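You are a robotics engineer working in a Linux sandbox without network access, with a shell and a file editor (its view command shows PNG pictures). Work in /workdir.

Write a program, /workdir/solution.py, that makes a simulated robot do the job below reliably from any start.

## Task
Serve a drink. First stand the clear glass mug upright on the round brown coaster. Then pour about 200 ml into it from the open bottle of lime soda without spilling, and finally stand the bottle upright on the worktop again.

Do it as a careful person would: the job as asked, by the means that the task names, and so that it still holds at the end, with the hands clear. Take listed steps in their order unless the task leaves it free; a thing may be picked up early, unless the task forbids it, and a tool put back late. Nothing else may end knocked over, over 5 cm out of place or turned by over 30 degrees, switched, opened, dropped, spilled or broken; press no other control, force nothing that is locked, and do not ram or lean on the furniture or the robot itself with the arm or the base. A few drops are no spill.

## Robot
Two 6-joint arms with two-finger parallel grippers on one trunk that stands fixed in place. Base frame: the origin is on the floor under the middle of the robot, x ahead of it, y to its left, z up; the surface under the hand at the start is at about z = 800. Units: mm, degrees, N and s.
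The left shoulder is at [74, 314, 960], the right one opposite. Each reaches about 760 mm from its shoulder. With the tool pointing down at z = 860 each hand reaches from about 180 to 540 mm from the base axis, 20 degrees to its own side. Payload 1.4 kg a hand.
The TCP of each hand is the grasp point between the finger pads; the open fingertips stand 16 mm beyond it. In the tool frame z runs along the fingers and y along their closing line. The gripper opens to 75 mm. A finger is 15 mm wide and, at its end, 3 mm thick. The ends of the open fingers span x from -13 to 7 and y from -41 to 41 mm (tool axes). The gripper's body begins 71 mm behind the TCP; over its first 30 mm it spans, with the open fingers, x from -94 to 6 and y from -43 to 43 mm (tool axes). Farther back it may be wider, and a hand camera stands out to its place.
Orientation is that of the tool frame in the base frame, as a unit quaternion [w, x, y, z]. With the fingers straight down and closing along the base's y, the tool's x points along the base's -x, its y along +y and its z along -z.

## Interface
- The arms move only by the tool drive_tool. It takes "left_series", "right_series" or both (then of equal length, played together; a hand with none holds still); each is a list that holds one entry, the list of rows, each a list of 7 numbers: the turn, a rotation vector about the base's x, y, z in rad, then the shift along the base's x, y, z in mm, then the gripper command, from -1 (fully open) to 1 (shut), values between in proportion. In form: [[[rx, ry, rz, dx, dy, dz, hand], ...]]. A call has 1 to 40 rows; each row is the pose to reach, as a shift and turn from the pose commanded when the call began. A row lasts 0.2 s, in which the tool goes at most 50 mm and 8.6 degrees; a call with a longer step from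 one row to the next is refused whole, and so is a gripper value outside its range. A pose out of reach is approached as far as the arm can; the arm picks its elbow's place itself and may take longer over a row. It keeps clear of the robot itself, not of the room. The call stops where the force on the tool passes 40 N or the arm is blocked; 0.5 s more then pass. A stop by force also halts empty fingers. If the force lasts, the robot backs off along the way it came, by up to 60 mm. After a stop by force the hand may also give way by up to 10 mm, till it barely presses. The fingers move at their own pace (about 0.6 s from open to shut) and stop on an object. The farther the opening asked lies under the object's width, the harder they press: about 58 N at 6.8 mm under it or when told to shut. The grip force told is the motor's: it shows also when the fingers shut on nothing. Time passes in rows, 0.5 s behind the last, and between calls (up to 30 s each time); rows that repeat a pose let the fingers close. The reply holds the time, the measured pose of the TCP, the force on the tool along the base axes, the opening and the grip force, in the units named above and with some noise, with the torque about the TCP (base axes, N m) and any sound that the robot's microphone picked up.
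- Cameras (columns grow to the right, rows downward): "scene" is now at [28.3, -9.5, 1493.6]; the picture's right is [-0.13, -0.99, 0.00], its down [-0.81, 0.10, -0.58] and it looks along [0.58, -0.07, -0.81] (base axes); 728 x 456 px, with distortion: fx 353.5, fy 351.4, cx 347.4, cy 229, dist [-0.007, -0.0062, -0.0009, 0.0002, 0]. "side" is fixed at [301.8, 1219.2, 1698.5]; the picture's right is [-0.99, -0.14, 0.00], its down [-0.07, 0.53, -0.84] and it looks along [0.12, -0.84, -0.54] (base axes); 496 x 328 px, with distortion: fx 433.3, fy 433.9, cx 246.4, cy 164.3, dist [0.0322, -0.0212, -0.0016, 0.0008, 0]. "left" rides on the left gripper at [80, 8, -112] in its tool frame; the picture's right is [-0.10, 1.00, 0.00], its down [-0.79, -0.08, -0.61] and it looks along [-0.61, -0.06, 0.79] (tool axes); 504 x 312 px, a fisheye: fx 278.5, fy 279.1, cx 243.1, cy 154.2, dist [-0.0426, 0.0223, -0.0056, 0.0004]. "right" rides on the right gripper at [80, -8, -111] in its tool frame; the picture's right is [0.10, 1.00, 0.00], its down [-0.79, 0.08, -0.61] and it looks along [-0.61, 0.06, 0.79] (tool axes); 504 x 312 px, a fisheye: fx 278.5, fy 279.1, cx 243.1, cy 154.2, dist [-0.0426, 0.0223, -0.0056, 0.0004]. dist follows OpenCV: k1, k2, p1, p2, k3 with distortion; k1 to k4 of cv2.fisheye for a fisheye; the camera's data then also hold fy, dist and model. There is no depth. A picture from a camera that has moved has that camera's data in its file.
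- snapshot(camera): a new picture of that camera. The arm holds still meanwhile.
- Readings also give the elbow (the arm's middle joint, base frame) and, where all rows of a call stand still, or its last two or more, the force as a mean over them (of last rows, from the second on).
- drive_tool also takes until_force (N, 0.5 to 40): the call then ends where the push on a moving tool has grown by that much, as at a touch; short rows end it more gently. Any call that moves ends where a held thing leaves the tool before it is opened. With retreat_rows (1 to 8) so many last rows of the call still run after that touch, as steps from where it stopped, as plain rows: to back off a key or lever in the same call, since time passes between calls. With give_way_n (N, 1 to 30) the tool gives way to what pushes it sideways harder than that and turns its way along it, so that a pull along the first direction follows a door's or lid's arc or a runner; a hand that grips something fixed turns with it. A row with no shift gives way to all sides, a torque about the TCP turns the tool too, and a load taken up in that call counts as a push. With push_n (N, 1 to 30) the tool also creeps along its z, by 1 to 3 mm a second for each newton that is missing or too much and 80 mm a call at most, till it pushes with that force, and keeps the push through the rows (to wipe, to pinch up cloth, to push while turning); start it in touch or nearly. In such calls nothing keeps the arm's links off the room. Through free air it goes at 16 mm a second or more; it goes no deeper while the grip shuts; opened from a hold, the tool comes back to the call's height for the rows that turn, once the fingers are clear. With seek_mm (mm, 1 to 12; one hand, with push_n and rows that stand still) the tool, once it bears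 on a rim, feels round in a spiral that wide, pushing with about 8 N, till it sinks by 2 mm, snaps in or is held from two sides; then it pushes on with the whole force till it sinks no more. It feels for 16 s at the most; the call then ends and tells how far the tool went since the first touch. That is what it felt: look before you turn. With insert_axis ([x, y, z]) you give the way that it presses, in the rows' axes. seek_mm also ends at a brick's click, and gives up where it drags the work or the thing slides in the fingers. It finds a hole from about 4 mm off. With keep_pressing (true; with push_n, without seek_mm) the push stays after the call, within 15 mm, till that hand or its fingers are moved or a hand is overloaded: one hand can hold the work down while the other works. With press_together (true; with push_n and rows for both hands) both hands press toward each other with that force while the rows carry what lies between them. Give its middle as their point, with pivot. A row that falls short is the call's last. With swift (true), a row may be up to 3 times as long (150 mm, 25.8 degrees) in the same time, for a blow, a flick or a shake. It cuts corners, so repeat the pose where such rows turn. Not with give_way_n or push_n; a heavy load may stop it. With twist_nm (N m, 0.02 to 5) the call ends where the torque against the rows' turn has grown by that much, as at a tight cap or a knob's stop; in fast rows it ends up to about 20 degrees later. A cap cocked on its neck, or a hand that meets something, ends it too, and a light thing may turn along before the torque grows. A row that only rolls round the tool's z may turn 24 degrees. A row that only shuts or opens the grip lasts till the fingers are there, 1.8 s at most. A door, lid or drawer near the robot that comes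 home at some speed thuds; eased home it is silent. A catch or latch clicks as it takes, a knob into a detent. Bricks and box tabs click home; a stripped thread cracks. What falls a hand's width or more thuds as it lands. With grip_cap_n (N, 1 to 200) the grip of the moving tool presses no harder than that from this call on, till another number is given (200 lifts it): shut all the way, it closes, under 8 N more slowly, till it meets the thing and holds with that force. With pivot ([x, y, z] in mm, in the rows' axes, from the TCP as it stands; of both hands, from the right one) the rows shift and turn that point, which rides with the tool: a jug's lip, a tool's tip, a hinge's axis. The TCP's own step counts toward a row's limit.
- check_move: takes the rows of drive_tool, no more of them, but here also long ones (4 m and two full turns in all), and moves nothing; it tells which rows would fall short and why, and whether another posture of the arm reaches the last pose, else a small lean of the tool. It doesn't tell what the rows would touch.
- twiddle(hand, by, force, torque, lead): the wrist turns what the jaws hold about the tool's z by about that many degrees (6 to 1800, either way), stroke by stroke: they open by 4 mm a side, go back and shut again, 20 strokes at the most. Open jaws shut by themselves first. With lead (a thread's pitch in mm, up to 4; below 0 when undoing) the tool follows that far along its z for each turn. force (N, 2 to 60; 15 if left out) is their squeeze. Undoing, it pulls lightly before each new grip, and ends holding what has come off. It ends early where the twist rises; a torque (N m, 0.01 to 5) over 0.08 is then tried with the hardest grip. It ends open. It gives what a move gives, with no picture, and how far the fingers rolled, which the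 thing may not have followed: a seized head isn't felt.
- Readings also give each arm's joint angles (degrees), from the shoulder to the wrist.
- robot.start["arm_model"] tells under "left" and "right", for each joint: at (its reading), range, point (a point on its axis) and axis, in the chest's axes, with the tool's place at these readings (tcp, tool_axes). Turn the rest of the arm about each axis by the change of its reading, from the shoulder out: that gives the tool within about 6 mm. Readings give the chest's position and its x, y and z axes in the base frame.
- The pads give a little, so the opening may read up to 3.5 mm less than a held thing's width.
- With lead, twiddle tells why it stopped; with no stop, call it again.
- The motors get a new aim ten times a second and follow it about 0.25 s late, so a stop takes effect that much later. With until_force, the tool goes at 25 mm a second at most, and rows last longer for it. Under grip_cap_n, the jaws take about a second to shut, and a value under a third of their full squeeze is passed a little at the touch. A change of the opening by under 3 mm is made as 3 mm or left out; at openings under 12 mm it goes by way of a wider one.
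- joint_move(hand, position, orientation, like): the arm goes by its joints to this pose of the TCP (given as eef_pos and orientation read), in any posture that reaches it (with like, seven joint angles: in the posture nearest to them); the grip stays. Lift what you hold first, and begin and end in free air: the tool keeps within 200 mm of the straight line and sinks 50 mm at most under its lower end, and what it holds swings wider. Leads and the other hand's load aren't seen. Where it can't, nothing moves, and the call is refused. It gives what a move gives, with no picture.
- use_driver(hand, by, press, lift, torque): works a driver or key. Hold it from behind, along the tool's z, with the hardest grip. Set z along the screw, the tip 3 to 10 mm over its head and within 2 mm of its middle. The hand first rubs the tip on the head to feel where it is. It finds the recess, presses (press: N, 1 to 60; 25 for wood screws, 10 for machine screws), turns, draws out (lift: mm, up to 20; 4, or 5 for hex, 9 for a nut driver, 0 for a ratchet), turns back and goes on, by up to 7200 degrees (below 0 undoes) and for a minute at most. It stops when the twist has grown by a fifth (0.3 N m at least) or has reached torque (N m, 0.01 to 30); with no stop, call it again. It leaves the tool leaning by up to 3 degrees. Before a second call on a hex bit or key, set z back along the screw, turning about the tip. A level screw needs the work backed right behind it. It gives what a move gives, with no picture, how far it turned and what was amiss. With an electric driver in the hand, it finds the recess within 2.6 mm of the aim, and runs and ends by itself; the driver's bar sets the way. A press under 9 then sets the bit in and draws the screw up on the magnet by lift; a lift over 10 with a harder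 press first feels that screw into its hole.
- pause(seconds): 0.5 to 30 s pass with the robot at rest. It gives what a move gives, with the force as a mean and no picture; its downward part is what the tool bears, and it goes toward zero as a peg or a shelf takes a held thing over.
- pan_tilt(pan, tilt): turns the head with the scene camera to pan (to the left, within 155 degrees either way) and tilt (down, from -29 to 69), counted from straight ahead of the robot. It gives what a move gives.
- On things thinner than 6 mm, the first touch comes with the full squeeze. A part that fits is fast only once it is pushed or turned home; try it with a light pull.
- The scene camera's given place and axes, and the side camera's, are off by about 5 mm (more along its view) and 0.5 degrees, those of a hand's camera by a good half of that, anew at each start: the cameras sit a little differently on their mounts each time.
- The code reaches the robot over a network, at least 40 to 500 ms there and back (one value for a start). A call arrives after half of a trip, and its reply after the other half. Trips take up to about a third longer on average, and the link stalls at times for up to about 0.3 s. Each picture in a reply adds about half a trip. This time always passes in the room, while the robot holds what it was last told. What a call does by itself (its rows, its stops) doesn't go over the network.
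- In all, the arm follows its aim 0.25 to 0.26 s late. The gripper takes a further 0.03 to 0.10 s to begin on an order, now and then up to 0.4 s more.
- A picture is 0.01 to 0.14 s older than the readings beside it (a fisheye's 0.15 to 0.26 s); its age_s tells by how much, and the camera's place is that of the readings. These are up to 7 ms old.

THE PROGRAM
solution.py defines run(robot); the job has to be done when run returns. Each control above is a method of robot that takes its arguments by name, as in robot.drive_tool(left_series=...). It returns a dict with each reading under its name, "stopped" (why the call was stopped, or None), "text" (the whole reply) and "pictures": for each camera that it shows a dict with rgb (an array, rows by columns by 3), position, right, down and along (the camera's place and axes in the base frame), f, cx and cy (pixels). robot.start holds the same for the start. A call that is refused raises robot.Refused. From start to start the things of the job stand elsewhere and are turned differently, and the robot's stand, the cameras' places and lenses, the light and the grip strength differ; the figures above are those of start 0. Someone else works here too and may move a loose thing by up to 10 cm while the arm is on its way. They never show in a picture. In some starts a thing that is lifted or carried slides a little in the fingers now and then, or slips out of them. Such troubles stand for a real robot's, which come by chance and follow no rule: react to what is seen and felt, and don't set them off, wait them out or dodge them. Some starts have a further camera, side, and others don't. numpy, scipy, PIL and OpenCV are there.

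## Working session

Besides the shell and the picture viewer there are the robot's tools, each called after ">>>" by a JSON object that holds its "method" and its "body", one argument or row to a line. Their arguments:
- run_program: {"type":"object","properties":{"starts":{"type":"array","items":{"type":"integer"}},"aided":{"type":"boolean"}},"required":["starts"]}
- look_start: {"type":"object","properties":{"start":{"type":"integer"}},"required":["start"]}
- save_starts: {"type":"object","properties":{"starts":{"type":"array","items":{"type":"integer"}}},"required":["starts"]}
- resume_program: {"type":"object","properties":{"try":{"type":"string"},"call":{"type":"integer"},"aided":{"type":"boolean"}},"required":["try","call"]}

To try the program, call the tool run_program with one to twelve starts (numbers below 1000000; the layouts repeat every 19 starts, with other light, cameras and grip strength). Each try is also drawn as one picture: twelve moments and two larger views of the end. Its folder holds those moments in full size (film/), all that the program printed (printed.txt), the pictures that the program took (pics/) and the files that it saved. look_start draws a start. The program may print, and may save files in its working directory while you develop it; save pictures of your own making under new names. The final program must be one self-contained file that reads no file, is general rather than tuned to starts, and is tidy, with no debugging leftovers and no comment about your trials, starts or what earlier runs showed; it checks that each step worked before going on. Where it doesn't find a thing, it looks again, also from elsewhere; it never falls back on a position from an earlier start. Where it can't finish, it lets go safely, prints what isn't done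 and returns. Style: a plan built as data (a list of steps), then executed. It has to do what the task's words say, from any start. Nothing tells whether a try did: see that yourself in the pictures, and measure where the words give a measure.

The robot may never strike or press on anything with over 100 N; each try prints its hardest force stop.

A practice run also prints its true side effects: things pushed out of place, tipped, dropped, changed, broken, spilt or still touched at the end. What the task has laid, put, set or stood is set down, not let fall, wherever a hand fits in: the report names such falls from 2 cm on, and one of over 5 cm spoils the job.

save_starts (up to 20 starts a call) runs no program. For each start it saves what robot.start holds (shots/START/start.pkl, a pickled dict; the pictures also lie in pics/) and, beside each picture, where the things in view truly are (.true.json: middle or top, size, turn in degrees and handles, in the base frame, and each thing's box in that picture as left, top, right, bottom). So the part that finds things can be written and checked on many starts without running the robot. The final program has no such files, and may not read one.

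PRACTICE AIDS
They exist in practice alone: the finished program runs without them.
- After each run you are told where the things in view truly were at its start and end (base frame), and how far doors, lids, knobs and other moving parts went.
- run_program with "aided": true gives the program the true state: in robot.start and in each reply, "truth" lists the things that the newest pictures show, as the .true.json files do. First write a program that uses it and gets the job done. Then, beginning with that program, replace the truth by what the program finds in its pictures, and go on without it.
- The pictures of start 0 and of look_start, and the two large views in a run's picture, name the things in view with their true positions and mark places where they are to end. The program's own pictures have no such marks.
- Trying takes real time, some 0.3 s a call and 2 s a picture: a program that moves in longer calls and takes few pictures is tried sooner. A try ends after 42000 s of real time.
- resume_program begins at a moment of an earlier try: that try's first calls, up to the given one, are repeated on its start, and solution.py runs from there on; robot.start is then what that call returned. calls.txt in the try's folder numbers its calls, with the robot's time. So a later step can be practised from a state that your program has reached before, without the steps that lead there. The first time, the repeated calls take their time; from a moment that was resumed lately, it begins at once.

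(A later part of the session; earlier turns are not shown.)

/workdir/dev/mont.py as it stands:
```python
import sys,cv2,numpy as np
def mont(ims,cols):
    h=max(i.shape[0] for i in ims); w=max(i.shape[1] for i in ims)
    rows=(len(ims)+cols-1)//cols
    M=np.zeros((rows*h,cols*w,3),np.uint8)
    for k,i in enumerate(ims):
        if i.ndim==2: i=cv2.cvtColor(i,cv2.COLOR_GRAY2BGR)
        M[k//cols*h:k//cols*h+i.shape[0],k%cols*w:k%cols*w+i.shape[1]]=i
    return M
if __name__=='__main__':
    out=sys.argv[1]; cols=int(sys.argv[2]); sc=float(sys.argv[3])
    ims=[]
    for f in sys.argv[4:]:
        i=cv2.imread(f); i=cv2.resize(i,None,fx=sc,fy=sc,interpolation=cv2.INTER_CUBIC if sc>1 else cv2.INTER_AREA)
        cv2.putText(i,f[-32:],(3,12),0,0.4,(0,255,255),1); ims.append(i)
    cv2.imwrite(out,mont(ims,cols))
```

```bash
cd /workdir/dev; cat p/a_geometry.py p/b_camera.py; cat w15.py; cat util.py
```

```text
"""Serve a drink: stand the mug on the coaster, pour 200 ml of soda into it, stand the bottle back.

The left hand carries the mug by its wall and then watches the level; the right hand pours.
Lengths are in mm, angles in degrees, and poses are 4 x 4 matrices in the frame of the head camera's
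first picture, to which every other picture is aligned by the pattern of the worktop.
"""
import math
from collections import namedtuple

import cv2
import numpy as np
from scipy import ndimage, optimize
from scipy.spatial.transform import Rotation

SERVING = 200.0  # ml
TOP = 800.0  # height of the worktop
UP = np.array([0.0, 0.0, 1.0])

# The things, as rows of (height, radius).
COASTER_RADIUS, COASTER_HEIGHT = 50.0, 6.0
MUG_OUTSIDE = np.array([[0, 31.5], [6, 34.0], [16, 36.6], [29, 38.4], [43, 39.9], [94, 40.2]])
MUG_INSIDE = np.array([[7, 31.0], [16, 33.2], [29, 35.0], [43, 36.5], [94, 36.8]])
MUG_HEIGHT, MUG_WALL_RADIUS = 94.0, 38.5
BOTTLE_OUTSIDE = np.array([[0, 29], [6, 32], [142, 32], [150, 31], [160, 28.5], [170, 24.5], [180, 19.5],
                           [190, 14.5], [195, 13.5], [214, 13.5]])
BOTTLE_HEIGHT, BOTTLE_RADIUS, MOUTH_RADIUS = 214.0, 32.2, 12.0
LABEL = (80.0, 94.0, 136.5, 141.0)  # edges of its two purple bands
NECK_RING = (196.0, 15.5)


class Trouble(Exception):
    """A step did not work."""


def require(condition, complaint):
    if not condition:
        raise Trouble(complaint)


# ---------------------------------------------------------------- geometry

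def length(v):
    return np.linalg.norm(v, axis=-1)


def unit(v):
    v = np.asarray(v, float)
    return v / length(v)[..., None]


def turn(axis, degrees):
    return Rotation.from_rotvec(unit(axis) * math.radians(degrees)).as_matrix()


def rotvec(R):
    return Rotation.from_matrix(R).as_rotvec()


def pose(R, p):
    T = np.eye(4)
    T[:3, :3], T[:3, 3] = R, p
    return T


def shifted(T, by):
    return pose(T[:3, :3], T[:3, 3] + by)


def apply(T, points):
    return np.asarray(points, float) @ T[:3, :3].T + T[:3, 3]


def blend(A, B, share):
    R = Rotation.from_rotvec(share * rotvec(B[:3, :3] @ A[:3, :3].T)).as_matrix() @ A[:3, :3]
    return pose(R, A[:3, 3] + share * (B[:3, 3] - A[:3, 3]))


def steps_between(A, B, mm, degrees):
    angle = math.degrees(length(rotvec(B[:3, :3] @ A[:3, :3].T)))
    return max(length(B[:3, 3] - A[:3, 3]) / mm, angle / degrees)


def eased(n):
    """n shares of a way that starts and ends slowly."""
    s = np.arange(1, n + 1) / n
    return s * s * (3 - 2 * s)


def aim(heading, pitch):
    """The tool pointing down, then swung up by pitch toward the heading."""
    return turn(UP, heading) @ turn([0, 1, 0], 180 - pitch)


def along(heading):
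    return np.array([math.cos(math.radians(heading)), math.sin(math.radians(heading)), 0.0])


def bearing(v):
    return math.degrees(math.atan2(v[1], v[0]))


def at_height(xy, z):
    return np.concatenate([xy[..., :2], np.full(xy.shape[:-1] + (1,), z)], -1)


def apart(a, b):
    return length(a[..., :2] - b[..., :2])


# ---------------------------------------------------------------- cameras

def blur(image, sigma):
    return cv2.GaussianBlur(image, (0, 0), sigma)


def sample(image, pixels):
    """The image's values at any array of pixels; zero outside."""
    flat = np.asarray(pixels, np.float32).reshape(-1, 2)
    grid = np.resize(flat, (-(-len(flat) // 1024), 1024, 2))
    return cv2.remap(image, grid, None, cv2.INTER_LINEAR).ravel()[:len(flat)].reshape(pixels.shape[:-1])


class View:
    """A picture with its camera's pose and lens, and with maps of the colours that matter."""

    def __init__(self, picture):
        axes = np.column_stack([picture[k] for k in ("right", "down", "along")])
        self.pose = pose(Rotation.from_matrix(axes).as_matrix(), picture["position"])
        self.focal = np.array([picture["f"], picture.get("fy", picture["f"])], float)
        self.centre = np.array([picture["cx"], picture["cy"]], float)
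        self.dist = np.asarray(picture.get("dist", np.zeros(5)), float)
        self.fisheye = picture.get("model") == "fisheye"
        rgb = np.asarray(picture["rgb"], np.float32)
        self.grey = rgb.mean(2)
        smooth = blur(self.grey, 2)
        worktop = rgb[smooth <= np.percentile(smooth, 35)].mean(0) + 1e-3
        r, g, b = cv2.split(rgb * (worktop.mean() / worktop))
        total = blur(r + g + b, 0.6) + 2 * worktop.mean()
        self.light = np.log(total / (5 * worktop.mean()))
        self.green = blur(g - (r + b) / 2, 0.7) / total
        self.purple = np.maximum(blur(np.minimum(r - g, b - g), 0.5), 0) / 30
        self.brown = np.maximum(blur(np.minimum(r - b, 2.5 * np.minimum(r - g, g - b)), 0.5), 0) / 40
        self.tan = 40 * self.brown / total
        self.white = np.minimum(np.minimum(r, g), b) / 100

    @property
    def eye(self):
        return self.pose[:3, 3]

    def scale(self, point):
        """Pixels per mm at a point."""
        return self.focal[0] / length(point - self.eye)

    def project(self, points):
        q, k = (points - self.eye) @ self.pose[:3, :3], self.dist
        if self.fisheye:
            r = np.hypot(q[..., 0], q[..., 1]) + 1e-9
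            angle = np.minimum(np.arctan2(r, q[..., 2]), 1.6)
            s = angle * angle
            xy = q[..., :2] * (angle * (1 + s * (k[0] + s * (k[1] + s * (k[2] + s * k[3])))) / r)[..., None]
        else:
            x, y = (np.clip(q[..., i] / np.maximum(q[..., 2], 1.0), -1.6, 1.6) for i in (0, 1))
            s = x * x + y * y
            radial = 1 + s * (k[0] + s * (k[1] + s * k[4]))
            xy = np.stack([x * radial + 2 * k[2] * x * y + k[3] * (s + 2 * x * x),
                           y * radial + 2 * k[3] * x * y + k[2] * (s + 2 * y * y)], -1)
        return xy * self.focal + self.centre

    def beside(self, image, curves, *offsets):
        """The image's values along curves, so many pixels to the left of their run."""
        pixels = self.project(curves)
        run = np.gradient(pixels, axis=-2) + 1e-9
        left = unit(np.stack([run[..., 1], -run[..., 0]], -1))
        inside = ((pixels > 3) & (pixels < np.array(image.shape[::-1]) - 4)).all(-1)
        return [sample(image, pixels + offset * left) * inside for offset in offsets]

    def edge(self, image, curves, width):
        left, right = self.beside(image, curves, width, -width)
        return left - right

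    def ridge(self, image, curves, width):
        left, middle, right = self.beside(image, curves, width, 0, -width)
        return middle - (left + right) / 2


class WorktopMap:
    """The mottling of the worktop as seen from above, by which other views are aligned."""
    STEP = 2.0
    POINTS = at_height(np.moveaxis(np.mgrid[200:1000:STEP, -640:720:STEP], 0, -1), TOP)

    def __init__(self, view):
        self.pattern = self.mottling(view)[0]

    def mottling(self, view):
        flat = sample(blur(view.grey, 0.8) + 1, view.project(self.POINTS))
        valid = (flat > 1) & (unit(view.eye - self.POINTS)[..., 2] > 0.3)
        if valid.any():
            valid = ndimage.binary_erosion(valid & (flat < 2.2 * np.percentile(flat[valid], 20)), iterations=3)
        weight = valid.astype(np.float32)

        def mean(image, sigma):
            return blur(image * weight, sigma) / (blur(weight, sigma) + 1e-3)

        band = mean(flat, 1.3) - mean(flat, 8)
        return np.clip(band / (np.sqrt(mean(band * band, 15)) + 0.1), -2.5, 2.5) * weight, valid

    def rays(self, view, spacing):
        band, valid = (a[::spacing, ::spacing] for a in self.mottling(view))
        return self.POINTS[::spacing, ::spacing][valid] - view.eye, band[valid]

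    def read(self, pattern, eye, rays):
        xy = eye[..., :2] + rays[..., :2] * ((TOP - eye[..., 2]) / np.minimum(rays[..., 2], -1))[..., None]
        return sample(pattern, ((xy - self.POINTS[0, 0, :2]) / self.STEP)[..., ::-1])

    def align(self, view, within):
        """Corrects the view's pose by up to so many degrees; tells whether the patterns matched."""
        given, soft = view.pose, blur(self.pattern, 2.0)
        rays, values = self.rays(view, 5)
        if len(values) < 150:
            return False
        angles = np.radians(np.arange(-within, within + 0.1, 1.5))
        turns = Rotation.from_rotvec(np.stack(np.meshgrid(*[angles] * 3), -1).reshape(-1, 3)).as_matrix()
        ahead = 130 * given[:3, 2]
        eyes = view.eye + ahead - turns @ ahead
        turned = rays.astype(np.float32) @ turns.transpose(0, 2, 1).astype(np.float32)
        k = np.argmax(self.read(soft, eyes[:, None].astype(np.float32), turned) @ values)
        view.pose = pose(turns[k] @ given[:3, :3], eyes[k])
        for pattern in (1.3 * soft, self.pattern, self.pattern):
            rays, values = self.rays(view, 2)

            def misfit(x):
                found = self.read(pattern, view.eye + x[3:], Rotation.from_rotvec(x[:3] / 200).apply(rays))
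                return np.r_[0.8 * found - values, x / 3]

            def slopes(x):
                return np.column_stack([misfit(x + step) - misfit(x - step) for step in np.eye(6) / 2])

            x = optimize.least_squares(misfit, np.zeros(6), slopes, loss="cauchy", f_scale=0.8, x_scale=5.0,
                                       max_nfev=15).x
            view.pose = pose(Rotation.from_rotvec(x[:3] / 200).as_matrix() @ view.pose[:3, :3], view.eye + x[3:])
        rays, values = self.rays(view, 2)
        found = self.read(self.pattern, view.eye, rays)
        shared = found != 0
        likeness = np.corrcoef(found[shared], values[shared])[0, 1] if shared.sum() > 300 else 0.0
        matched = likeness > 0.3 and likeness * math.sqrt(shared.sum()) > 30
        note("align", round(likeness, 2), shared.sum(), matched)  #dev
        if not matched:
            view.pose = given
        return matched


from util import *; from lib import *
from multiprocessing import Pool
O=pickle.load(open('inhand.pkl','rb'))
RL=float(sys.argv[1])
BODY=np.array([[0,RL],[200,RL]]); LAB=np.array([[0,BOTTLE_RADIUS],[200,BOTTLE_RADIUS]])
def grip_score(view, shape, soft):
    width = 1.5 + soft
    light, green, violet = (blur(m, 0.4 * width) for m in (view.light, view.green, view.violet))
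    parts = [weight * squashed(view.edge(violet, shape.arc(z, BOTTLE_RADIUS, -68, 68, 24), width) / 0.06)
             for z, weight in zip(LABEL, (2, -2, 1, -1))]
    inside=view.beside(violet, shape.arc(87, BOTTLE_RADIUS, -68, 68, 24), 0)[0]
    parts.append(2*squashed(inside/0.05))
    for prof, low, high in ((BODY, 25, 76), (LAB, 80, 135)):
        for side in (1, -1):
            flank = shape.flank(prof, low, high, side, 20)
            parts.append(squashed(np.hypot(view.edge(light, flank, width) / 0.4, view.edge(green, flank, width) / 0.04)))
    return np.mean(parts, 0)
def mk(o):
    v=View(o['p']); v.pose=o['pose']; v.rgb0=o['p']['rgb']; v.violet=np.maximum(-v.green,0); return v
def go(o):
    v=mk(o); tool=v.pose@np.linalg.inv(o['mount'])
    h,p=(85,66) if o['run']>='012' else (90,68)
    held=np.linalg.inv(tool_before(np.zeros(3),0,p,0,h))
    sc=grip_score
    G=np.array([tool@pose(turn([0,1,0],sw),0)@held@standing(-sl*UP) for sw in (-10,0,10) for sl in np.arange(-10,72,3)])
    val=sc(v,Outlines(v,G[:,:3,3],G[:,:3,2]),6)
    g=G[np.argmax(val)]
    B,s=fit([(v,sc)],g,3,4,87,soft=6); B,s=fit([(v,sc)],B,1.5,3,87,soft=1)
    H=np.linalg.inv(B)@tool
    return (B,s,H[:3,3],np.degrees(rotvec((np.linalg.inv(tool@held)@B)[:3,:3])),np.degrees(np.arccos(B[2,2])))
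if __name__=='__main__':
    with Pool(2) as p: out=p.map(go,O)
    pickle.dump(out,open('inhandfit.pkl','wb'))
    np.set_printoptions(precision=1,formatter={'float':lambda x:'%5.1f'%x})
    L=[o['run'][9:].ljust(2)+' %3d '%o['i']+o['tag'][:3]+' t%2s z%3.0f'%(o['t']['tilt'],o['t']['foot_top_z'][0]-800)+' %.2f %s %s t%4.1f'%(s,H,r[:2],t) for o,(B,s,H,r,t) in zip(O,out)]
    for a,b in zip(L[:35],L[35:]): print(a,' || ',b)
import sys,pickle,json,glob; sys.path.insert(0,'/workdir/dev')
import numpy as np, cv2
from mont import mont
np.set_printoptions(suppress=True,precision=2,linewidth=170)
def load(run):
    f=glob.glob(f'/workdir/runs/{run}*/log.pkl')[0]
    return pickle.load(open(f,'rb'))
def shots(log,cam=None):
    out=[]
    for i,(n,kw,r,tag) in enumerate(log):
        for c,p in (r.get('pictures') or {}).items():
            if cam in (None,c): out.append((i,c,p,r,tag))
    return out
def truth(r): return {t['name']:t for t in r.get('truth',[])}
def save(name,ims,cols): cv2.imwrite(f'/workdir/dev/{name}.png',cv2.cvtColor(mont(ims,cols),cv2.COLOR_RGB2BGR))
def gam(im,g=0.55,k=1.0): return (np.clip(k*im/255.,0,1)**g*255).astype(np.uint8)
def big(im,s): return cv2.resize(im,None,fx=s,fy=s,interpolation=cv2.INTER_CUBIC)
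def facing(cam,foot,half=90,lo=-30,hi=130,s=4):
    """picture resampled on the vertical plane through foot that faces the camera"""
    v=foot-cam.pose[:3,3]; v[2]=0; v/=np.linalg.norm(v); r=np.array([v[1],-v[0],0])
    a,h=np.meshgrid(np.arange(-half,half,1/s),np.arange(hi,lo,-1/s))
    uv=cam.project(foot+a[...,None]*r+h[...,None]*np.array([0,0,1.])).astype(np.float32)
    im=cv2.remap(cam.rgb,uv[...,0],uv[...,1],cv2.INTER_CUBIC)
    def to(P):
        d=P-cam.pose[:3,3]; t=((foot-cam.pose[:3,3])@v)/(d@v); Q=cam.pose[:3,3]+d*t[...,None]-foot
        return np.stack([(Q@r+half)*s,(hi-Q[...,2])*s],-1)
    return im,to
def ticks(im,half,lo,hi,s):
    for h in range(lo//10*10+10,hi,10):
        y=int((hi-h)*s); cv2.line(im,(0,y),(8,y),(255,255,0)); cv2.putText(im,str(h),(9,y+4),0,0.35,(255,255,0))
    for a in range(-half//10*10+10,half,10):
        x=int((a+half)*s); cv2.line(im,(x,0),(x,8),(255,255,0)); cv2.putText(im,str(a),(x-8,20),0,0.3,(255,255,0))
    return im
def overlay(cam,curves,box=None,s=4,g=0.7,k=1.0,margin=15,col=(255,0,0),flip=None):
    uv=[cam.project(c).reshape(-1,2) for c in curves]; A=np.vstack(uv)
    H,W=cam.rgb.shape[:2]
    x0,y0,x1,y1=box or (int(max(0,A[:,0].min()-margin)),int(max(0,A[:,1].min()-margin)),int(min(W,A[:,0].max()+margin)),int(min(H,A[:,1].max()+margin)))
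    im=big(gam(cam.rgb[y0:y1,x0:x1],g,k),s).copy()
    for p in A: cv2.circle(im,(int(round((p[0]-x0+.5)*s-.5)),int(round((p[1]-y0+.5)*s-.5))),1,col,-1)
    return im[::-1,::-1].copy() if (cam.fisheye if flip is None else flip) else im
def posesof(run): return pickle.load(open(glob.glob(f'/workdir/runs/{run}*/poses.pkl')[0],'rb'))
def lastreading(log,i):
    return next(log[k][2] for k in range(i,-1,-1) if 'right_finger_gap' in log[k][2])
def toolpose(r,side):
    from scipy.spatial.transform import Rotation
    w,x,y,z=r[side+'_orientation']; T=np.eye(4); T[:3,:3]=Rotation.from_quat([x,y,z,w]).as_matrix(); T[:3,3]=r[side+'_eef_pos']; return T
def draw(v,curves,box=None,s=3,g=0.6,cols=((255,0,0),(0,255,0),(0,200,255))):
    H,W=v.grey.shape; x0,y0,x1,y1=box or (0,0,W,H)
    im=big(gam(v.rgb0[y0:y1,x0:x1],g),s).copy()
    for k,c in enumerate(curves):
        for p in v.project(np.vstack([a.reshape(-1,3) for a in c])): cv2.circle(im,(int(round((p[0]-x0+.5)*s-.5)),int(round((p[1]-y0+.5)*s-.5))),1,cols[k%3],-1)
    return im[::-1,::-1].copy() if v.fisheye else im
def view(log,poses,i):
    from lib import View
    p=list(log[i][2]['pictures'].values())[0]; v=View(p); v.rgb0=p['rgb']
    if i in poses: v.pose=poses[i]
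    return v
def sub(f,a,b):
    s=open(f).read(); assert s.count(a)==1,(f,a,s.count(a)); open(f,'w').write(s.replace(a,b))
def between(f,a,b,new):
    s=open(f).read(); i=s.index(a); k=s.index(b,i) if b else len(s); open(f,'w').write(s[:i]+new+s[k:])
```

```bash
cd /workdir/dev; cat p/c_seeing.py
```

```text
# ---------------------------------------------------------------- finding things

class Outlines:
    """The visible curves of a round body, for many trial poses at once. Angle 0 faces the camera."""

    def __init__(self, view, feet, axes):
        self.feet, self.axes = feet[:, None], np.broadcast_to(axes, feet.shape)[:, None]
        to_eye = view.eye - self.feet
        self.eye_height = (to_eye * self.axes).sum(-1)
        across = to_eye - self.eye_height[..., None] * self.axes
        self.eye_distance, self.near = length(across), unit(across)
        self.right = np.cross(self.axes, self.near)
        self.scale = view.scale((self.feet + 60 * self.axes).mean((0, 1)))

    def at(self, z, radius, angle):
        z, radius, angle = (np.asarray(a, float)[..., None] for a in (z, radius, angle))
        return self.feet + z * self.axes + radius * (np.cos(angle) * self.near + np.sin(angle) * self.right)

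    def arc(self, z, radius, start, end, n=20):
        return self.at(z, radius, np.radians(np.linspace(start, end, n)))

    def flank(self, profile, low, high, side, n=14):
        z = np.linspace(low, high, n)[::side]
        below, radius, above = (np.interp(z + dz, *profile.T) for dz in (-3, 0, 3))
        cosine = (radius + (above - below) / 6 * (self.eye_height - z)) / self.eye_distance
        return self.at(z, radius, side * np.arccos(np.clip(cosine, -0.9, 0.9)))


def squashed(values):
    """The mean along each curve, with no single value counting for more than 1."""
    return (values / np.sqrt(1 + values * values)).mean(-1)


def coaster_score(view, shape, soft):
    width = 1.5 + soft
    brown = blur(view.brown, 0.5 * width)
    edges = shape.arc(1, COASTER_RADIUS, -85, 85), shape.arc(COASTER_HEIGHT, COASTER_RADIUS, 95, 265)
    return np.mean([squashed(view.edge(brown, curve, width)) for curve in edges], 0)


def mug_score(view, shape, soft):
    """Glass is a little lighter than the worktop behind it and paler than the coaster; its rim is a fine line."""
    width = max(1.3, 1.6 * shape.scale) + soft
    light, tan = blur(view.light, 0.45 * width), blur(view.tan, 0.45 * width)
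    near_rim, far_rim = (shape.arc(MUG_HEIGHT - 1.5, MUG_WALL_RADIUS, start, start + 180) for start in (-90, 90))
    parts = [np.tanh(np.abs(view.ridge(light, near_rim, 1.3 * width)) / 0.05).mean(1),
             np.tanh(view.ridge(light, far_rim, 1.3 * width) / 0.05).mean(1)]
    for curve, inset in ((shape.flank(MUG_OUTSIDE, 8, 88, 1), width), (shape.flank(MUG_OUTSIDE, 8, 88, -1), width),
                         (shape.arc(2, 32.2, -75, 75, 14), width), (far_rim, 0)):
        (lit, unlit), (pale, brown) = (view.beside(image, curve, inset, inset - 2 * width) for image in (light, tan))
        on_coaster = np.clip(np.maximum(pale, brown) / 0.04 - 0.5, 0, 1)
        parts.append((on_coaster * np.tanh((brown - pale) / 0.03)
                      + (1 - on_coaster) * np.tanh((lit - unlit) / 0.1)).mean(1))
    return np.mean(parts, 0)


def clear_mug_score(view, shape, soft):
    """The mug among other round things: the dark worktop shows through it."""
    inside = view.beside(view.light, shape.at(np.linspace(50, 85, 12), 25, np.tile([-1.5, 3.1, 1.5], 4)), 0)[0]
    return mug_score(view, shape, soft) - np.clip(np.median(inside, 1) - 0.8, 0, 1)


def label_score(view, shape, soft):
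    """The bottle from afar, by the purple and white of its label."""
    width = 1.3 + soft
    purple, white = blur(view.purple, 0.5 * width), blur(view.white, 0.5 * width)
    parts = [sign * squashed(view.edge(purple, shape.arc(z, BOTTLE_RADIUS, -68, 68, 16), width))
             for z, sign in zip(LABEL, (1, -1, 1, -1))]
    for image, low, high in ((purple, *LABEL[:2]), (white, *LABEL[1:3])):
        parts.append(sum(squashed(view.edge(image, shape.flank(BOTTLE_OUTSIDE, low + 2, high - 2, side, 8), width))
                         for side in (1, -1)))
    parts.append(2 * squashed(view.ridge(white, shape.arc(*NECK_RING, -100, 100), max(4 * shape.scale, 1.5) + soft)))
    return np.mean(parts, 0)


def bottle_score(view, shape, soft):
    """The bottle from close by: the label's bands, both flanks and the white ring on the neck."""
    width = 1.2 + soft
    light, green = blur(view.light, 0.4 * width), blur(view.green, 0.4 * width)
    parts = []
    for z, sign, colour in zip(LABEL, (-1, 1, -1, 1), (1, 0.5, 0.5, 1)):
        band = shape.arc(z, BOTTLE_RADIUS, -70, 70)
        parts.append(sign * (squashed(view.edge(light, band, width) / 0.5)
                             + colour * squashed(view.edge(green, band, width) / 0.06)))
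    for low, high in ((55, 140), (142, 190)):
        for side in (1, -1):
            flank = shape.flank(BOTTLE_OUTSIDE, low, high, side, 16)
            parts.append(squashed(np.hypot(view.edge(light, flank, width) / 0.4, view.edge(green, flank, width) / 0.04)))
    parts.append(squashed(view.ridge(light, shape.arc(*NECK_RING, -100, 100), max(3.5 * shape.scale, 1.5) + soft) / 0.3))
    return np.mean(parts, 0)


def ring_score(view, shape, soft):
    """The white ring on the bottle's neck, seen from the mouth's side."""
    width = max(2.6 * shape.scale, 1.5) + soft
    ring = shape.arc(NECK_RING[0], NECK_RING[1] - 0.7, 0, 350, 36)
    return squashed(view.ridge(blur(view.white, 0.3 * width), ring, width) / 0.25)


def best(findings):
    """Of (finding, score) pairs, the one that scores highest."""
    return max(findings, key=lambda found: found[1])


def climb(score, spread, rounds, n):
    """The cross-entropy method round zero; score(trials, soft) is asked for ever sharper answers."""
    random = np.random.default_rng(0)
    x, scatter = np.zeros(len(spread)), np.diag(np.square(spread)).astype(float)
    for k in range(rounds):
        trials = np.vstack([x, random.multivariate_normal(x, scatter, n, check_valid="ignore")])
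        elite = trials[np.argsort(-score(trials, max(0.0, 1 - k / (0.6 * rounds))))[:n // 7]]
        scatter = 0.25 * scatter + 0.75 * (elite - x).T @ (elite - x) / len(elite)
        x = elite.mean(0)
    return x, float(score(x[None], 0.0)[0])


def fit(clues, body, mm, degrees=0.0, middle=0.0, soft=2.0):
    """The pose near body that does best by all (view, score) clues, and its score. It tips about middle."""
    def placed(x):
        axes = unit(np.column_stack([np.radians(x[:, 3:]), np.ones(len(x))])) @ body[:3, :3].T
        return body[:3, 3] + middle * (body[:3, 2] - axes) + x[:, :3], axes

    def total(x, share):
        return np.mean([score(view, Outlines(view, *placed(x)), soft * share) for view, score in clues], 0)

    spread = np.r_[np.broadcast_to(mm, 3), degrees, degrees]
    x, value = climb(total, spread, *((14, 200) if degrees else (8, 80)))
    (foot,), (axis,) = placed(x[None])
    return pose(Rotation.from_rotvec(np.cross(body[:3, 2], axis)).as_matrix() @ body[:3, :3], foot), value


def standing(foot):
    return pose(np.eye(3), foot)


def search(view, score, near, within, avoid=()):
    """Where a thing stands best within so many mm of a place and off the avoided places, and its score."""
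    spacing = np.clip(2.6 / view.scale(near), 3.0, 6.0)
    offsets = np.moveaxis(np.mgrid[-within:within:spacing, -within:within:spacing], 0, -1)
    feet = at_height(near[:2] + offsets, near[2])
    free = (length(offsets) < within) & (feet[..., 0] > 250) & (feet[..., 0] < 760)
    for place, radius in avoid:
        free &= apart(feet, place) > radius
    values = np.full(free.shape, -1.0)
    values[free] = score(view, Outlines(view, feet[free], UP), 0.4 * spacing * view.scale(near))
    peaks = free & (values == ndimage.maximum_filter(values, 9))
    fits = [fit([(view, score)], standing(foot), (3, 3, 0), soft=0.6)
            for foot in feet[peaks][np.argsort(-values[peaks])[:3]]]
    body, value = best(fits)
    return body[:3, 3], value


def handle_bearing(view, foot):
    """The direction in which the mug's handle stands out as a light loop."""
    bearings = np.arange(0, 360, 6.0)
    t = np.linspace(0.25, math.pi - 0.25, 16)[:, None]
    loops = np.array([foot + (42 + 32 * np.sin(t) ** 0.7) * along(b) + (56 + 23 * np.cos(t)) * UP for b in bearings])
    scale = view.scale(foot + 56 * UP)
    glints = blur(np.abs(blur(view.light, 0.8 * scale) - blur(view.light, 2.5 * scale)), 1.5 * scale)
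    body = view.project(Outlines(view, foot[None], UP).at(np.repeat([5, MUG_HEIGHT], 24), np.repeat([36, 43], 24),
                                                          np.radians(np.arange(48) * 15.0))[0])
    outside = np.ones_like(glints)
    cv2.fillConvexPoly(outside, cv2.convexHull(np.rint(body).astype(np.int32)), 0)
    shown = view.beside(outside, loops, 0)[0]
    values = squashed((view.beside(glints, loops, 0)[0] - 0.02) * shown / 0.04)
    return bearings[np.argmax(values)], values.max()


LEVELS = np.arange(13, 90, 0.5)
FOAM_HEAD = 4.0


def far_wall(view, foot):
    """How light the mug's far wall looks, as a row of values for each of the LEVELS."""
    shape = Outlines(view, foot[None], UP)
    wall = np.vstack([shape.arc(z, np.interp(z, *MUG_INSIDE.T), 125, 235, 31) for z in LEVELS])
    return sample(view.light, view.project(wall))


def read_level(wall, empty_wall):
    """The soda's level, and how much it foams (0 to 1). Behind soda the far wall looks lighter than it did
    before, and behind foam far lighter; drops lighten only parts of it."""
    lighter = np.percentile(wall - empty_wall, 30, axis=1)
    contrast = max(0.7 * np.percentile(lighter, 90), 0.16)
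    evidence = np.cumsum(np.clip(lighter, 0, contrast) - contrast / 2)
    foam = np.clip((contrast - 0.38) / 0.1, 0, 1)
    note("level", LEVELS[np.argmax(evidence)], "contrast", contrast)  #dev
    return LEVELS[np.argmax(evidence)] - foam * FOAM_HEAD if evidence.max() > 0 else MUG_INSIDE[0, 0], foam


def millilitres(level):
    z = np.linspace(MUG_INSIDE[0, 0], level, 50)
    return math.pi * np.mean(np.interp(z, *MUG_INSIDE.T) ** 2) * (z[-1] - z[0]) / 1000
```

```bash
cd /workdir/dev; cat p/d_arm.py p/e_clear.py
```

```text
# ---------------------------------------------------------------- arms

class Chain:
    """The kinematics of one arm, in radians."""
    MARGINS = np.radians([[10, -10], [10, -10], [24, -8], [6, -6], [12, -12], [8, -8]])

    def __init__(self, start, side):
        model = start["arm_model"][side]
        joints = [i for i, axis in enumerate(model["axis"]) if np.any(axis)]
        chest = pose(np.array(start["chest axes"], float).T, start["chest position"])
        self.home, self.limits = np.radians(model["at"])[joints], np.radians(model["range"])[joints]
        self.points = apply(chest, np.array(model["point"])[joints])
        self.axes = unit(np.array(model["axis"])[joints] @ chest[:3, :3].T)
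        self.tool = chest @ pose(Rotation.from_matrix(np.array(model["tool_axes"]).T).as_matrix(), model["tcp"])

    def forward(self, q):
        """The tool's pose, and each joint's place and axis."""
        T, points, axes = np.eye(4), [], []
        turns = Rotation.from_rotvec(self.axes * (q - self.home)[:, None]).as_matrix()
        for R, point, axis in zip(turns, self.points, self.axes):
            points.append(apply(T, point))
            axes.append(T[:3, :3] @ axis)
            T = T @ pose(R, point - R @ point)
        return T @ self.tool, np.array(points), np.array(axes)

    def solve(self, target, q, limits=None):
        """The joint angles near q for a tool pose, and whether they reach it."""
        for _ in range(25):
            T, points, axes = self.forward(q)
            miss = np.r_[target[:3, 3] - T[:3, 3], 200 * rotvec(target[:3, :3] @ T[:3, :3].T)]
            if length(miss) < 0.05:
                break
            J = np.vstack([np.cross(axes, T[:3, 3] - points).T, 200 * axes.T])
            move = J.T @ np.linalg.solve(J @ J.T + 25 * np.eye(6), miss)
            q = np.clip(q + move * min(1, 0.4 / np.abs(move).max()), *(self.limits if limits is None else limits).T)
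        return q, length(miss) < 1

    def reaches(self, path):
        q = self.home
        for target in path:
            q, reached = self.solve(target, q, self.limits + self.MARGINS)
            if not reached:
                return False
        return True


Load = namedtuple("Load", "weight centre")  # N, and the centre of mass in the tool's frame
NO_LOAD = Load(0.0, np.zeros(3))


class Arm:
    """One arm with soft joints: commands lead the goal by the joints' sag and friction."""
    STIFFNESS = np.array([80, 80, 80, 10, 10, 10]) * 1000.0  # N mm / rad
    FRICTION = np.radians([0.3, 0.35, 0.4, 0.45, 0.2, 0.1])
    OPEN = 75.0

    def __init__(self, robot, side):
        self.robot, self.side = robot, side
        self.chain = Chain(robot.start, side)
        self.shoulder = self.chain.points[0]
        self.take(robot.start)
        self.command, self.q = self.reading, self.chain.home
        self.mount = np.linalg.inv(self.reading) @ View(robot.start["pictures"][side]).pose
        self.twist, self.shift = np.eye(3), np.zeros(3)  # from the reading to the true pose
        self.lead, self.trim = np.zeros(6), np.zeros(6)
        self.opening, self.load = self.OPEN, NO_LOAD

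    def take(self, reply):
        w, x, y, z = reply[self.side + "_orientation"]
        self.reading = pose(Rotation.from_quat([x, y, z, w]).as_matrix(), reply[self.side + "_eef_pos"])
        self.gap = reply[self.side + "_finger_gap"]

    @property
    def pose(self):
        return pose(self.reading[:3, :3] @ self.twist, self.reading[:3, 3] + self.shift)

    def as_read(self, T):
        return pose(T[:3, :3] @ self.twist.T, T[:3, 3] - self.shift)

    def reaches(self, *path):
        return self.chain.reaches([self.as_read(T) for T in path])

    def heading_to(self, point):
        return bearing(point - self.shoulder)

    def look(self, worktop=None):
        """A picture from the hand; aligned with the worktop, it tells where the hand truly is."""
        view = View(self.robot.snapshot(camera=self.side)["pictures"][self.side])
        self.reading = view.pose @ np.linalg.inv(self.mount)
        view.pose = self.pose @ self.mount
        if worktop and worktop.align(view, within=3 if self.shift.any() else 9):
            true = view.pose @ np.linalg.inv(self.mount)
            self.twist, self.shift = self.reading[:3, :3].T @ true[:3, :3], true[:3, 3] - self.reading[:3, 3]
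            note(self.side, "twist", np.degrees(rotvec(self.twist)), "shift", self.shift)  #dev
        keep(view)  #dev
        return view

    def drive(self, commands, **options):
        """Plays commanded poses, one a row."""
        rows = []
        for before, after in zip([self.command] + commands, commands):
            n = math.ceil(steps_between(before, after, 45, 8) + 1e-6)
            rows += [blend(before, after, (k + 1) / n) for k in range(n)]
        grip = 1 - 2 * self.opening / self.OPEN
        for first in range(0, len(rows), 40):
            part, origin = rows[first:first + 40], self.command
            series = [[*rotvec(T[:3, :3] @ origin[:3, :3].T).tolist(), *(T[:3, 3] - origin[:3, 3]).tolist(), grip]
                      for T in part]
            reply = self.robot.drive_tool(**{self.side + "_series": [series]}, **options)
            self.take(reply)
            self.command = self.reading if reply["stopped"] else part[-1]
            if "left the tool" in (reply["stopped"] or ""):
                self.load = NO_LOAD
            require(not reply["stopped"], reply["stopped"])

    def follow(self, path, borne=1.0):
        """Moves through true poses, bearing these shares of the load."""
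        q, commands = self.chain.solve(self.reading, self.q)[0], []
        for goal, share in zip(path, np.broadcast_to(borne, len(path))):
            before, q = q, self.chain.solve(self.as_read(goal), q)[0]
            self.lead = np.clip(self.lead + 2 * (q - before), -self.FRICTION, self.FRICTION)
            T, points, axes = self.chain.forward(q)
            torque = self.load.weight * np.cross(axes, apply(T, self.load.centre) - points)[:, 2]
            commands.append(self.chain.forward(q + self.lead + share * (torque / self.STIFFNESS + self.trim))[0])
        self.q = q
        self.drive(commands)
        note(self.side, "err", self.pose[:3, 3] - path[-1][:3, 3], np.degrees(rotvec(self.pose[:3, :3] @ path[-1][:3, :3].T)), "trim", np.degrees(self.trim), level=2)  #dev

    def line_to(self, goal, speed, bow=np.zeros(3)):
        """The path to a goal at up to speed mm a row, bowed out by a vector in its middle."""
        start = self.pose
        n = int(1.5 * (steps_between(start, goal, speed, speed / 5) + 2 * length(bow) / speed)) + 1
        return [shifted(blend(start, goal, s), 4 * s * (1 - s) * bow) for s in eased(n)]

    def move(self, goal, speed=30):
        if self.load is NO_LOAD:
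            self.trim = np.zeros(6)
        self.follow(self.line_to(goal, speed))

    def settle(self, goal, within):
        """Takes out what is left of the way to a goal in free air."""
        for _ in range(3):
            if steps_between(self.pose, goal, within, within / 2) < 1:
                break
            wanted, reached = (self.chain.solve(T, self.q)[0] for T in (self.as_read(goal), self.reading))
            self.trim += np.clip(0.8 * (wanted - reached), -0.02, 0.02)
            self.follow([blend(self.pose, goal, 0.5), goal])

    def fingers(self, opening, **options):
        self.opening = opening
        self.drive([self.command] * 4, **options)

    def lift(self, load, height):
        """Takes up the load's weight where it stands, then raises it."""
        start = self.pose
        self.load, self.trim = load, np.zeros(6)
        self.follow([shifted(start, s * height * UP) for s in np.r_[0, 0, eased(6)]], np.r_[0.4, 0.8, np.ones(6)])
        self.settle(shifted(start, height * UP), 4)

    def set_down(self, rest):
        """Lowers the load to about this pose of the tool, till the surface below bears it."""
        way = self.line_to(rest, 5)
        fading = 1 - eased(8)
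        self.follow(way + [shifted(rest, -5 * (1 - s) * UP) for s in fading], np.r_[np.ones(len(way)), fading])
        self.load, self.trim = NO_LOAD, np.zeros(6)
        for _ in range(3):
            hanging = self.pose[2, 3] < rest[2, 3] - 6
            rest = pose(rest[:3, :3], at_height(self.pose[:3, 3], self.pose[2, 3] - 3))
            self.move(rest, 5)
            if not hanging:
                return
        raise Trouble("nothing bears the load")


# ---------------------------------------------------------------- clearance

# Obstacles as stacks of cylinders (bottom, top, radius); the mug's handle may point anywhere.
MUG_BULK = ((0, MUG_HEIGHT, 40), (28, 78, 79), (28, 84, 70))
BOTTLE_BULK = ((0, 160, 32), (160, 185, 27), (185, BOTTLE_HEIGHT, 17))


def hand_balls(opening):
    """The hand, its wrist and its camera as balls (x, y, z, radius) in the tool's frame."""
    balls = [(x, y, -82, 27) for x in (-14, -44, -74) for y in (-20, 20)]
    balls += [(-44, 0, -125, 34), (-44, 0, -166, 45), (20, 0, -98, 20), (55, 0, -108, 20), (89, 0, -119, 19)]
    for side in (-1, 1):
        balls += [(x, side * (opening / 2 + y), z, r)
                  for x, y, z, r in ((0, 2, 10, 8), (-8, 5, -6, 14), (-6, 10, -26, 16), (-34, 10, -26, 16))]
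        balls += [(x, side * (opening / 2 + 15), -51, 21) for x in (-8, -43, -78)]
    return np.array(balls, float)


def ring_balls(profile, held):
    """Points round a held thing with this profile, as balls in the tool's frame."""
    points = [r * along(angle) + z * UP for z, r in profile for angle in range(0, 360, 20)]
    return at_radius(apply(held, points), 0.0)


def at_radius(points, radius):
    return np.column_stack([points, np.full(len(points), radius)])


def clearance(path, balls, obstacles, floor=TOP):
    """The least distance of the balls, carried along a path, from the worktop and from (foot, bulk) obstacles."""
    points = np.array([apply(T, balls[:, :3]) for T in path])
    distances = [points[..., 2] - floor]
    for foot, bulk in obstacles:
        out, up = apart(points, foot), points[..., 2] - foot[2]
        for bottom, top, radius in bulk:
            distances.append(np.hypot(np.maximum(out - radius, 0), np.maximum(np.maximum(bottom - up, up - top), 0)))
    return float((np.min(distances, 0) - balls[:, 3]).min())


def with_room(options, room, enough, complaint):
    """The first option that leaves enough room, or else the roomiest."""
    tried = []
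    for option in options:
        tried.append((option, room(option)))
        if tried[-1][1] >= enough:
            break
    option, most = best(tried)
    note("room", round(most), "option", len(tried), level=2)  #dev
    require(most > 3, complaint)
    return option


def travel(arm, goal, obstacles, carried=None, speed=30):
    """Moves to a goal round the obstacles; what is carried (as balls) stays low."""
    balls = hand_balls(arm.gap) if carried is None else np.vstack([hand_balls(arm.gap), carried])
    way = goal[:3, 3] - arm.pose[:3, 3]
    aside = along(bearing(way) + 90)
    bows = [np.zeros(3)] + [size * direction for size in (40, 80, 120, 170)
                            for direction in ((UP, aside, -aside) if carried is None else (aside, -aside))]

    def room(bow):
        path = arm.line_to(goal, 20, bow)
        return clearance(path, balls, obstacles) if not bow.any() or arm.reaches(*path[::3]) else 0

    at_ends = clearance([arm.pose, goal], balls, obstacles)
    bow = with_room(bows, room, min(25, at_ends - 3), "there is no free way") if at_ends > 6 else bows[0]
    if carried is None:
        arm.trim = np.zeros(6)
    arm.follow(arm.line_to(goal, speed, bow))
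```

```bash
cd /workdir/dev; cat w13.py; cat w11.py; cat devhead.py devtail.py x0.py; nproc; ls /workdir/runs; time python w15.py 31.6
```

```text
from util import *; from lib import *
import os
out=[]
for d in sorted(glob.glob('/workdir/runs/0*')):
    run=os.path.basename(d)
    if run<'007' or not os.path.exists(d+'/log.pkl') or run.startswith('009'): continue
    log=pickle.load(open(d+'/log.pkl','rb')); P=pickle.load(open(d+'/poses.pkl','rb'))
    r0=log[0][2]; mount=np.linalg.inv(toolpose(r0,'right'))@View(r0['pictures']['right']).pose
    for i,c,p,r,tag in shots(log,'right'):
        g=lastreading(log,i)['right_finger_gap']
        if 45<g<66 and i in P: out.append(dict(run=run,i=i,p=p,pose=P[i],mount=mount,tag=tag,t=truth(r).get('bottle of lime soda'),gap=g))
pickle.dump(out,open('inhand.pkl','wb')); print(len(out))
sel=[o for o in out if o['tag'] in('stand the bottle on the worktop','put the bottle back')]
ims=[]
for o in sel[:15]:
    im=gam(o['p']['rgb'],0.7)[::-1,::-1][:,100:400].copy(); cv2.putText(im,f"{o['run']} {o['i']} t{o['t'] and o['t']['tilt']}",(5,15),0,0.5,(255,255,0)); ims.append(im)
save('m1',ims,5)
from util import *; from lib import *
run,a,b=sys.argv[1],int(sys.argv[2]),int(sys.argv[3])
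log=load(run); print(run)
for i in range(a,min(b,len(log))):
    n,kw,r,tag=log[i]; t=truth(r).get('bottle of lime soda'); rr=lastreading(log,i); T=toolpose(rr,'right')
    if t is None: print(i,n,tag); continue
    c=np.array(t['centre']); loc=(c-T[:3,3])@T[:3,:3]
    print(i,'%.0f'%rr['clock'],n[:5],tag[:14].ljust(14),'c',c,'tilt',t['tilt'],'z',t['foot_top_z'][0],'in tool',np.round(loc),'gap',rr['right_finger_gap'],'grip',rr['right_gripper_force'],'F',np.round(rr['right_force']),r.get('stopped') or '')
VERBOSE = 2
def _fmt(a):
    if isinstance(a, np.ndarray): return "[" + " ".join("%.1f" % x for x in a.ravel()) + "]"
    if isinstance(a, (float, np.floating)): return "%.2f" % a
    return str(a)
def note(*args, level=1):
    REC.notes.append((len(REC.log), level, " ".join(_fmt(a) for a in args)))
    if not hasattr(REC, "start"): print(*map(_fmt, args))
def keep(view, **more):
    REC.poses[len(REC.log) - 1] = view
class REC: notes = []; log = []; poses = {}
import pickle, traceback
class Rec:
    def __init__(self, robot):
        self._r = robot; self.start = robot.start; self.Refused = robot.Refused; self.log = [("start", {}, robot.start, "")]; self.tag = ""
        self.notes = []; self.poses = {}
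    def __getattr__(self, name):
        f = getattr(self._r, name)
        def call(**kw):
            r = f(**kw); self.log.append((name, kw, r, self.tag)); return r
        return call
_run = run
def run(robot):
    global REC
    REC = Rec(robot)
    try: _run(REC)
    except Exception: traceback.print_exc(); note("CRASH", traceback.format_exc())
    finally:
        pickle.dump(REC.log, open("log.pkl", "wb"))
        pickle.dump({i: v.pose for i, v in REC.poses.items()}, open("poses.pkl", "wb"))
        t = 0; clock = []
        for e in REC.log: t = e[2].get("clock", t); clock.append(t)
        open("notes.txt", "w").write("".join(f"{i:3d} {clock[i-1]:5.0f} L{l} {s}\n" for i, l, s in REC.notes))
2
002_start0
003_start0
004_start1
005_start0
006_start1
007_start0
008_start1
009_start1
010_start1
011_start11
011_start12
011_start13
011_start18
011_start5
011_start9
012_start19
012_start21
012_start22
012_start23
012_start25
012_start26
0   45 pic t 0 z  0 0.76 [ -7.2  -3.6  88.5] [  0.7  -1.8] t 2.0  ||  9   49 pic t 1 z 24 0.76 [ -7.2  -2.5  88.2] [ -0.2  -2.2] t 1.3
0   47 pic t 0 z 29 0.77 [ -6.7  -3.6  88.6] [  0.5  -1.8] t 2.6  ||  9   51 bri t 1 z 27 0.72 [ -7.3  -2.6  88.1] [ -0.4  -2.7] t 2.3
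0   50 bri t 2 z 24 0.76 [ -7.7  -4.3  88.2] [ -0.5  -2.3] t 2.8  ||  9  108 sta t 3 z 24 0.74 [ -7.1  -2.5  88.3] [ -0.3  -2.3] t 5.2
0   99 sta t 2 z 24 0.77 [ -7.4  -3.9  90.4] [  0.3  -8.8] t 3.1  ||  19  51 pic t 0 z  0 0.74 [ -8.4   0.1  82.9] [ -0.1  -1.7] t 1.4
1   44 pic t 0 z  0 0.77 [ -6.5  -0.6  89.7] [  0.2  -1.3] t 1.6  ||  19  53 pic t 1 z 21 0.74 [ -6.0   0.2  90.1] [  0.5  -2.8] t 3.2
1   46 pic t 0 z 25 0.76 [ -6.4  -0.6  89.3] [  0.4  -1.8] t 2.4  ||  19  58 bri t10 z -3 0.63 [  2.2   0.8 132.7] [  0.4   9.9] t 5.1
1   49 bri t 0 z 25 0.75 [ -6.9  -0.4  89.4] [  0.3  -1.4] t 2.1  ||  19  70 put t 4 z -1 0.73 [  4.3  -0.2 136.3] [  0.1   2.0] t 3.9
1   87 sta t 3 z 24 0.77 [ -7.0  -0.6  89.6] [  0.2  -0.8] t 2.7  ||  19  99 pic t 0 z  0 0.75 [ -8.5   0.3  83.5] [  0.1  -1.6] t 1.5
11  51 pic t 0 z  0 0.72 [ -5.1   3.3  90.4] [ -0.0  -2.4] t 3.1  ||  19 101 pic t 0 z 27 0.73 [ -9.2   0.2  83.1] [  0.1  -2.0] t 2.5
11  54 pic t 1 z 24 0.73 [ -4.9   3.4  90.3] [ -0.0  -2.8] t 2.9  ||  19 104 bri t 1 z 27 0.75 [ -8.8   0.3  83.3] [  0.0  -2.1] t 2.2
11  57 bri t 1 z 25 0.71 [ -5.7   2.9  90.1] [ -0.7  -2.2] t 2.8  ||  19 149 sta t 3 z 24 0.70 [ -8.6   0.4  83.6] [ -0.0  -2.4] t 4.4
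11 160 pic t 0 z  0 0.72 [ -9.9   2.7  85.6] [ -0.8  -2.9] t 2.7  ||  21  49 pic t 0 z  0 0.72 [ -7.8  -1.0  85.7] [  0.8  -1.9] t 2.3
11 163 pic t 0 z 27 0.70 [-10.9   3.0  86.4] [ -0.2   0.1] t 0.4  ||  21  51 pic t 0 z 29 0.70 [ -8.1  -1.1  85.8] [  0.6  -1.3] t 2.0
11 165 bri t 1 z 22 0.72 [ -9.4   2.7  86.1] [ -0.5  -2.2] t 1.6  ||  21  54 bri t 0 z 26 0.72 [ -7.1  -0.9  85.7] [  1.1  -2.3] t 2.9
11 261 sta t 2 z 24 0.72 [ -9.9   2.8  85.9] [ -0.5  -3.0] t 3.2  ||  21 101 sta t 4 z 16 0.71 [ -8.8  -1.2  93.5] [ -0.4  -3.2] t 5.0
12  93 pic t 0 z  0 0.70 [ -7.5  -0.1  88.0] [  0.1  -2.0] t 2.4  ||  22  50 pic t 0 z  0 0.76 [ -7.0  -1.7  84.3] [  0.1  -0.3] t 0.2
12  96 pic t 1 z 26 0.70 [ -7.5  -0.2  88.1] [  0.1  -1.9] t 2.5  ||  22  52 pic t 1 z 22 0.76 [ -6.2  -1.9  84.1] [ -0.1  -1.2] t 0.9
12  98 bri t 1 z 27 0.72 [ -7.7  -0.3  91.6] [  0.4  -1.8] t 2.7  ||  22  55 bri t 0 z 27 0.80 [ -6.3  -2.0  83.8] [ -0.1  -2.3] t 2.0
12 134 pic t 0 z  0 0.74 [ -7.8   0.0  85.8] [ -0.4  -2.5] t 2.5  ||  22  90 sta t 3 z 24 0.71 [ -8.6  -1.8  84.2] [  0.1  -1.4] t 2.7
12 136 pic t 1 z 21 0.73 [ -6.6  -0.2  87.8] [  0.1  -2.9] t 2.8  ||  23  50 pic t 0 z  0 0.73 [ -8.5  -0.3  83.0] [ -0.3  -2.1] t 1.8
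12 138 bri t 1 z 24 0.74 [ -5.8  -0.2  88.0] [  0.2  -3.1] t 3.2  ||  23  52 pic t 1 z 22 0.71 [ -7.7  -0.1  83.1] [  0.1  -2.7] t 1.9
12 187 sta t 2 z 24 0.70 [ -6.7  -0.2  87.9] [  0.0  -3.1] t 3.0  ||  23  54 bri t 1 z 23 0.74 [ -8.0   0.2  83.1] [  0.4  -2.8] t 2.3
13  54 pic t 0 z  0 0.71 [ -8.2  -1.0  87.0] [  0.7  -3.9] t 3.8  ||  23  91 sta t 6 z 25 0.73 [ -7.4  -0.0  83.4] [  0.0  -2.3] t 7.1
13  57 pic t 1 z 30 0.72 [ -8.5  -1.1  86.8] [  0.6  -4.0] t 4.6  ||  25  54 pic t 0 z  0 0.78 [ -6.9   2.2  84.7] [  0.9  -2.4] t 2.6
13  59 bri t 0 z 29 0.75 [ -8.7  -1.1  86.8] [  0.6  -4.0] t 4.7  ||  25  59 pic t 0 z  0 0.51 [  5.3   2.0  79.5] [ -0.1  12.8] t 8.9
13 105 sta t 3 z 24 0.70 [ -5.4  -1.3  89.8] [  1.4  -5.7] t 2.9  ||  25  64 bri t 3 z -1 0.59 [  6.1   2.1  83.2] [  1.4  23.5] t19.8
18  50 pic t 0 z  0 0.74 [ -5.8   2.3  90.9] [ -1.0  -1.9] t 2.0  ||  25  76 put t14 z -3 0.61 [ 12.1   2.8 131.8] [  0.9  14.3] t10.0
18  53 pic t 1 z 24 0.73 [ -5.8   2.4  90.7] [ -0.9  -2.4] t 2.0  ||  26 102 pic t 0 z  0 0.71 [ -6.7  -1.3  81.9] [ -0.0  -2.4] t 2.0
18  55 bri t 1 z 24 0.78 [ -5.1   3.1  90.7] [  0.4  -2.5] t 2.1  ||  26 107 pic t 0 z  0 0.72 [ 13.4  -2.4 128.5] [  0.1   3.7] t 0.4
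18 101 sta t 6 z 20 0.76 [ -6.2   2.5  92.6] [ -0.3  -6.5] t 6.5  ||  26 112 bri t 4 z -1 0.68 [ 12.9   1.4 128.2] [ -0.3   5.5] t 3.3
5   51 pic t 0 z  0 0.72 [ -5.5   0.8  89.8] [  0.5  -2.3] t 2.3  ||  26 124 put t 2 z  0 0.51 [  6.4  -0.7  84.3] [ -0.6  22.4] t18.3
5   54 pic t 1 z 22 0.72 [ -6.2   0.6  90.2] [  0.2  -1.3] t 0.6  ||  26 156 pic t 0 z  0 0.70 [ -6.4  -0.9  83.0] [ -0.2  -0.7] t 0.7
5   57 bri t 0 z 25 0.74 [ -4.5   0.9  89.8] [  0.6  -3.1] t 3.3  ||  26 159 pic t 0 z 27 0.71 [ -7.0  -0.8  83.0] [  0.1  -0.2] t 0.6
5  115 sta t 9 z 17 0.73 [ -9.0   1.0  93.3] [  0.2  -6.8] t10.7  ||  26 162 bri t 0 z 20 0.72 [ -4.3  -0.9  89.7] [  0.1  -3.1] t 3.3
9   46 pic t 0 z  0 0.75 [ -7.0  -2.5  88.2] [ -0.3  -2.3] t 2.0  ||  26 200 sta t 3 z 19 0.72 [ -4.9  -0.9  89.9] [  0.3  -2.3] t 2.9
real	0m12.837s
user	0m23.691s
sys	0m0.283s
```

```bash
cd /workdir/dev; python w11.py 003 68 80
```

```text
003
68 101 drive bottle         c [ 467. -163.  908.] tilt 3 z 799.0 in tool [-10.   0.   7.] gap 58.1 grip 26.8 F [-1. -1.  2.] 
69 101 snaps bottle         c [ 467. -163.  908.] tilt 3 z 799.0 in tool [-10.   0.   7.] gap 58.1 grip 26.8 F [-1. -1.  2.] 
70 104 drive bottle         c [ 455. -165.  907.] tilt 1 z 800.0 in tool [-9.  0.  8.] gap 58.0 grip 26.2 F [-0. -2. -5.] 
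71 106 drive bottle         c [ 459. -162.  917.] tilt 2 z 809.0 in tool [-9.  1.  7.] gap 58.0 grip 26.1 F [-1. -0. -6.] 
72 107 drive bottle         c [ 467. -159.  932.] tilt 4 z 823.0 in tool [-8.  2.  8.] gap 58.0 grip 26.7 F [ 1. -0. -9.] 
73 108 drive bottle         c [ 468. -159.  937.] tilt 5 z 828.0 in tool [-9.  4.  8.] gap 58.0 grip 25.8 F [-1.  0. -7.] 
74 108 snaps bottle         c [ 468. -159.  937.] tilt 5 z 828.0 in tool [-9.  4.  8.] gap 58.0 grip 25.8 F [-1.  0. -7.] 
75 112 drive bottle         c [ 478. -141.  908.] tilt 4 z 799.0 in tool [72. -3. -3.] gap 37.6 grip 8.4 F [-3. -2. -1.] stopped in row 8 (right hand): the held thing left the tool; the commanded pose is now the measured one
```

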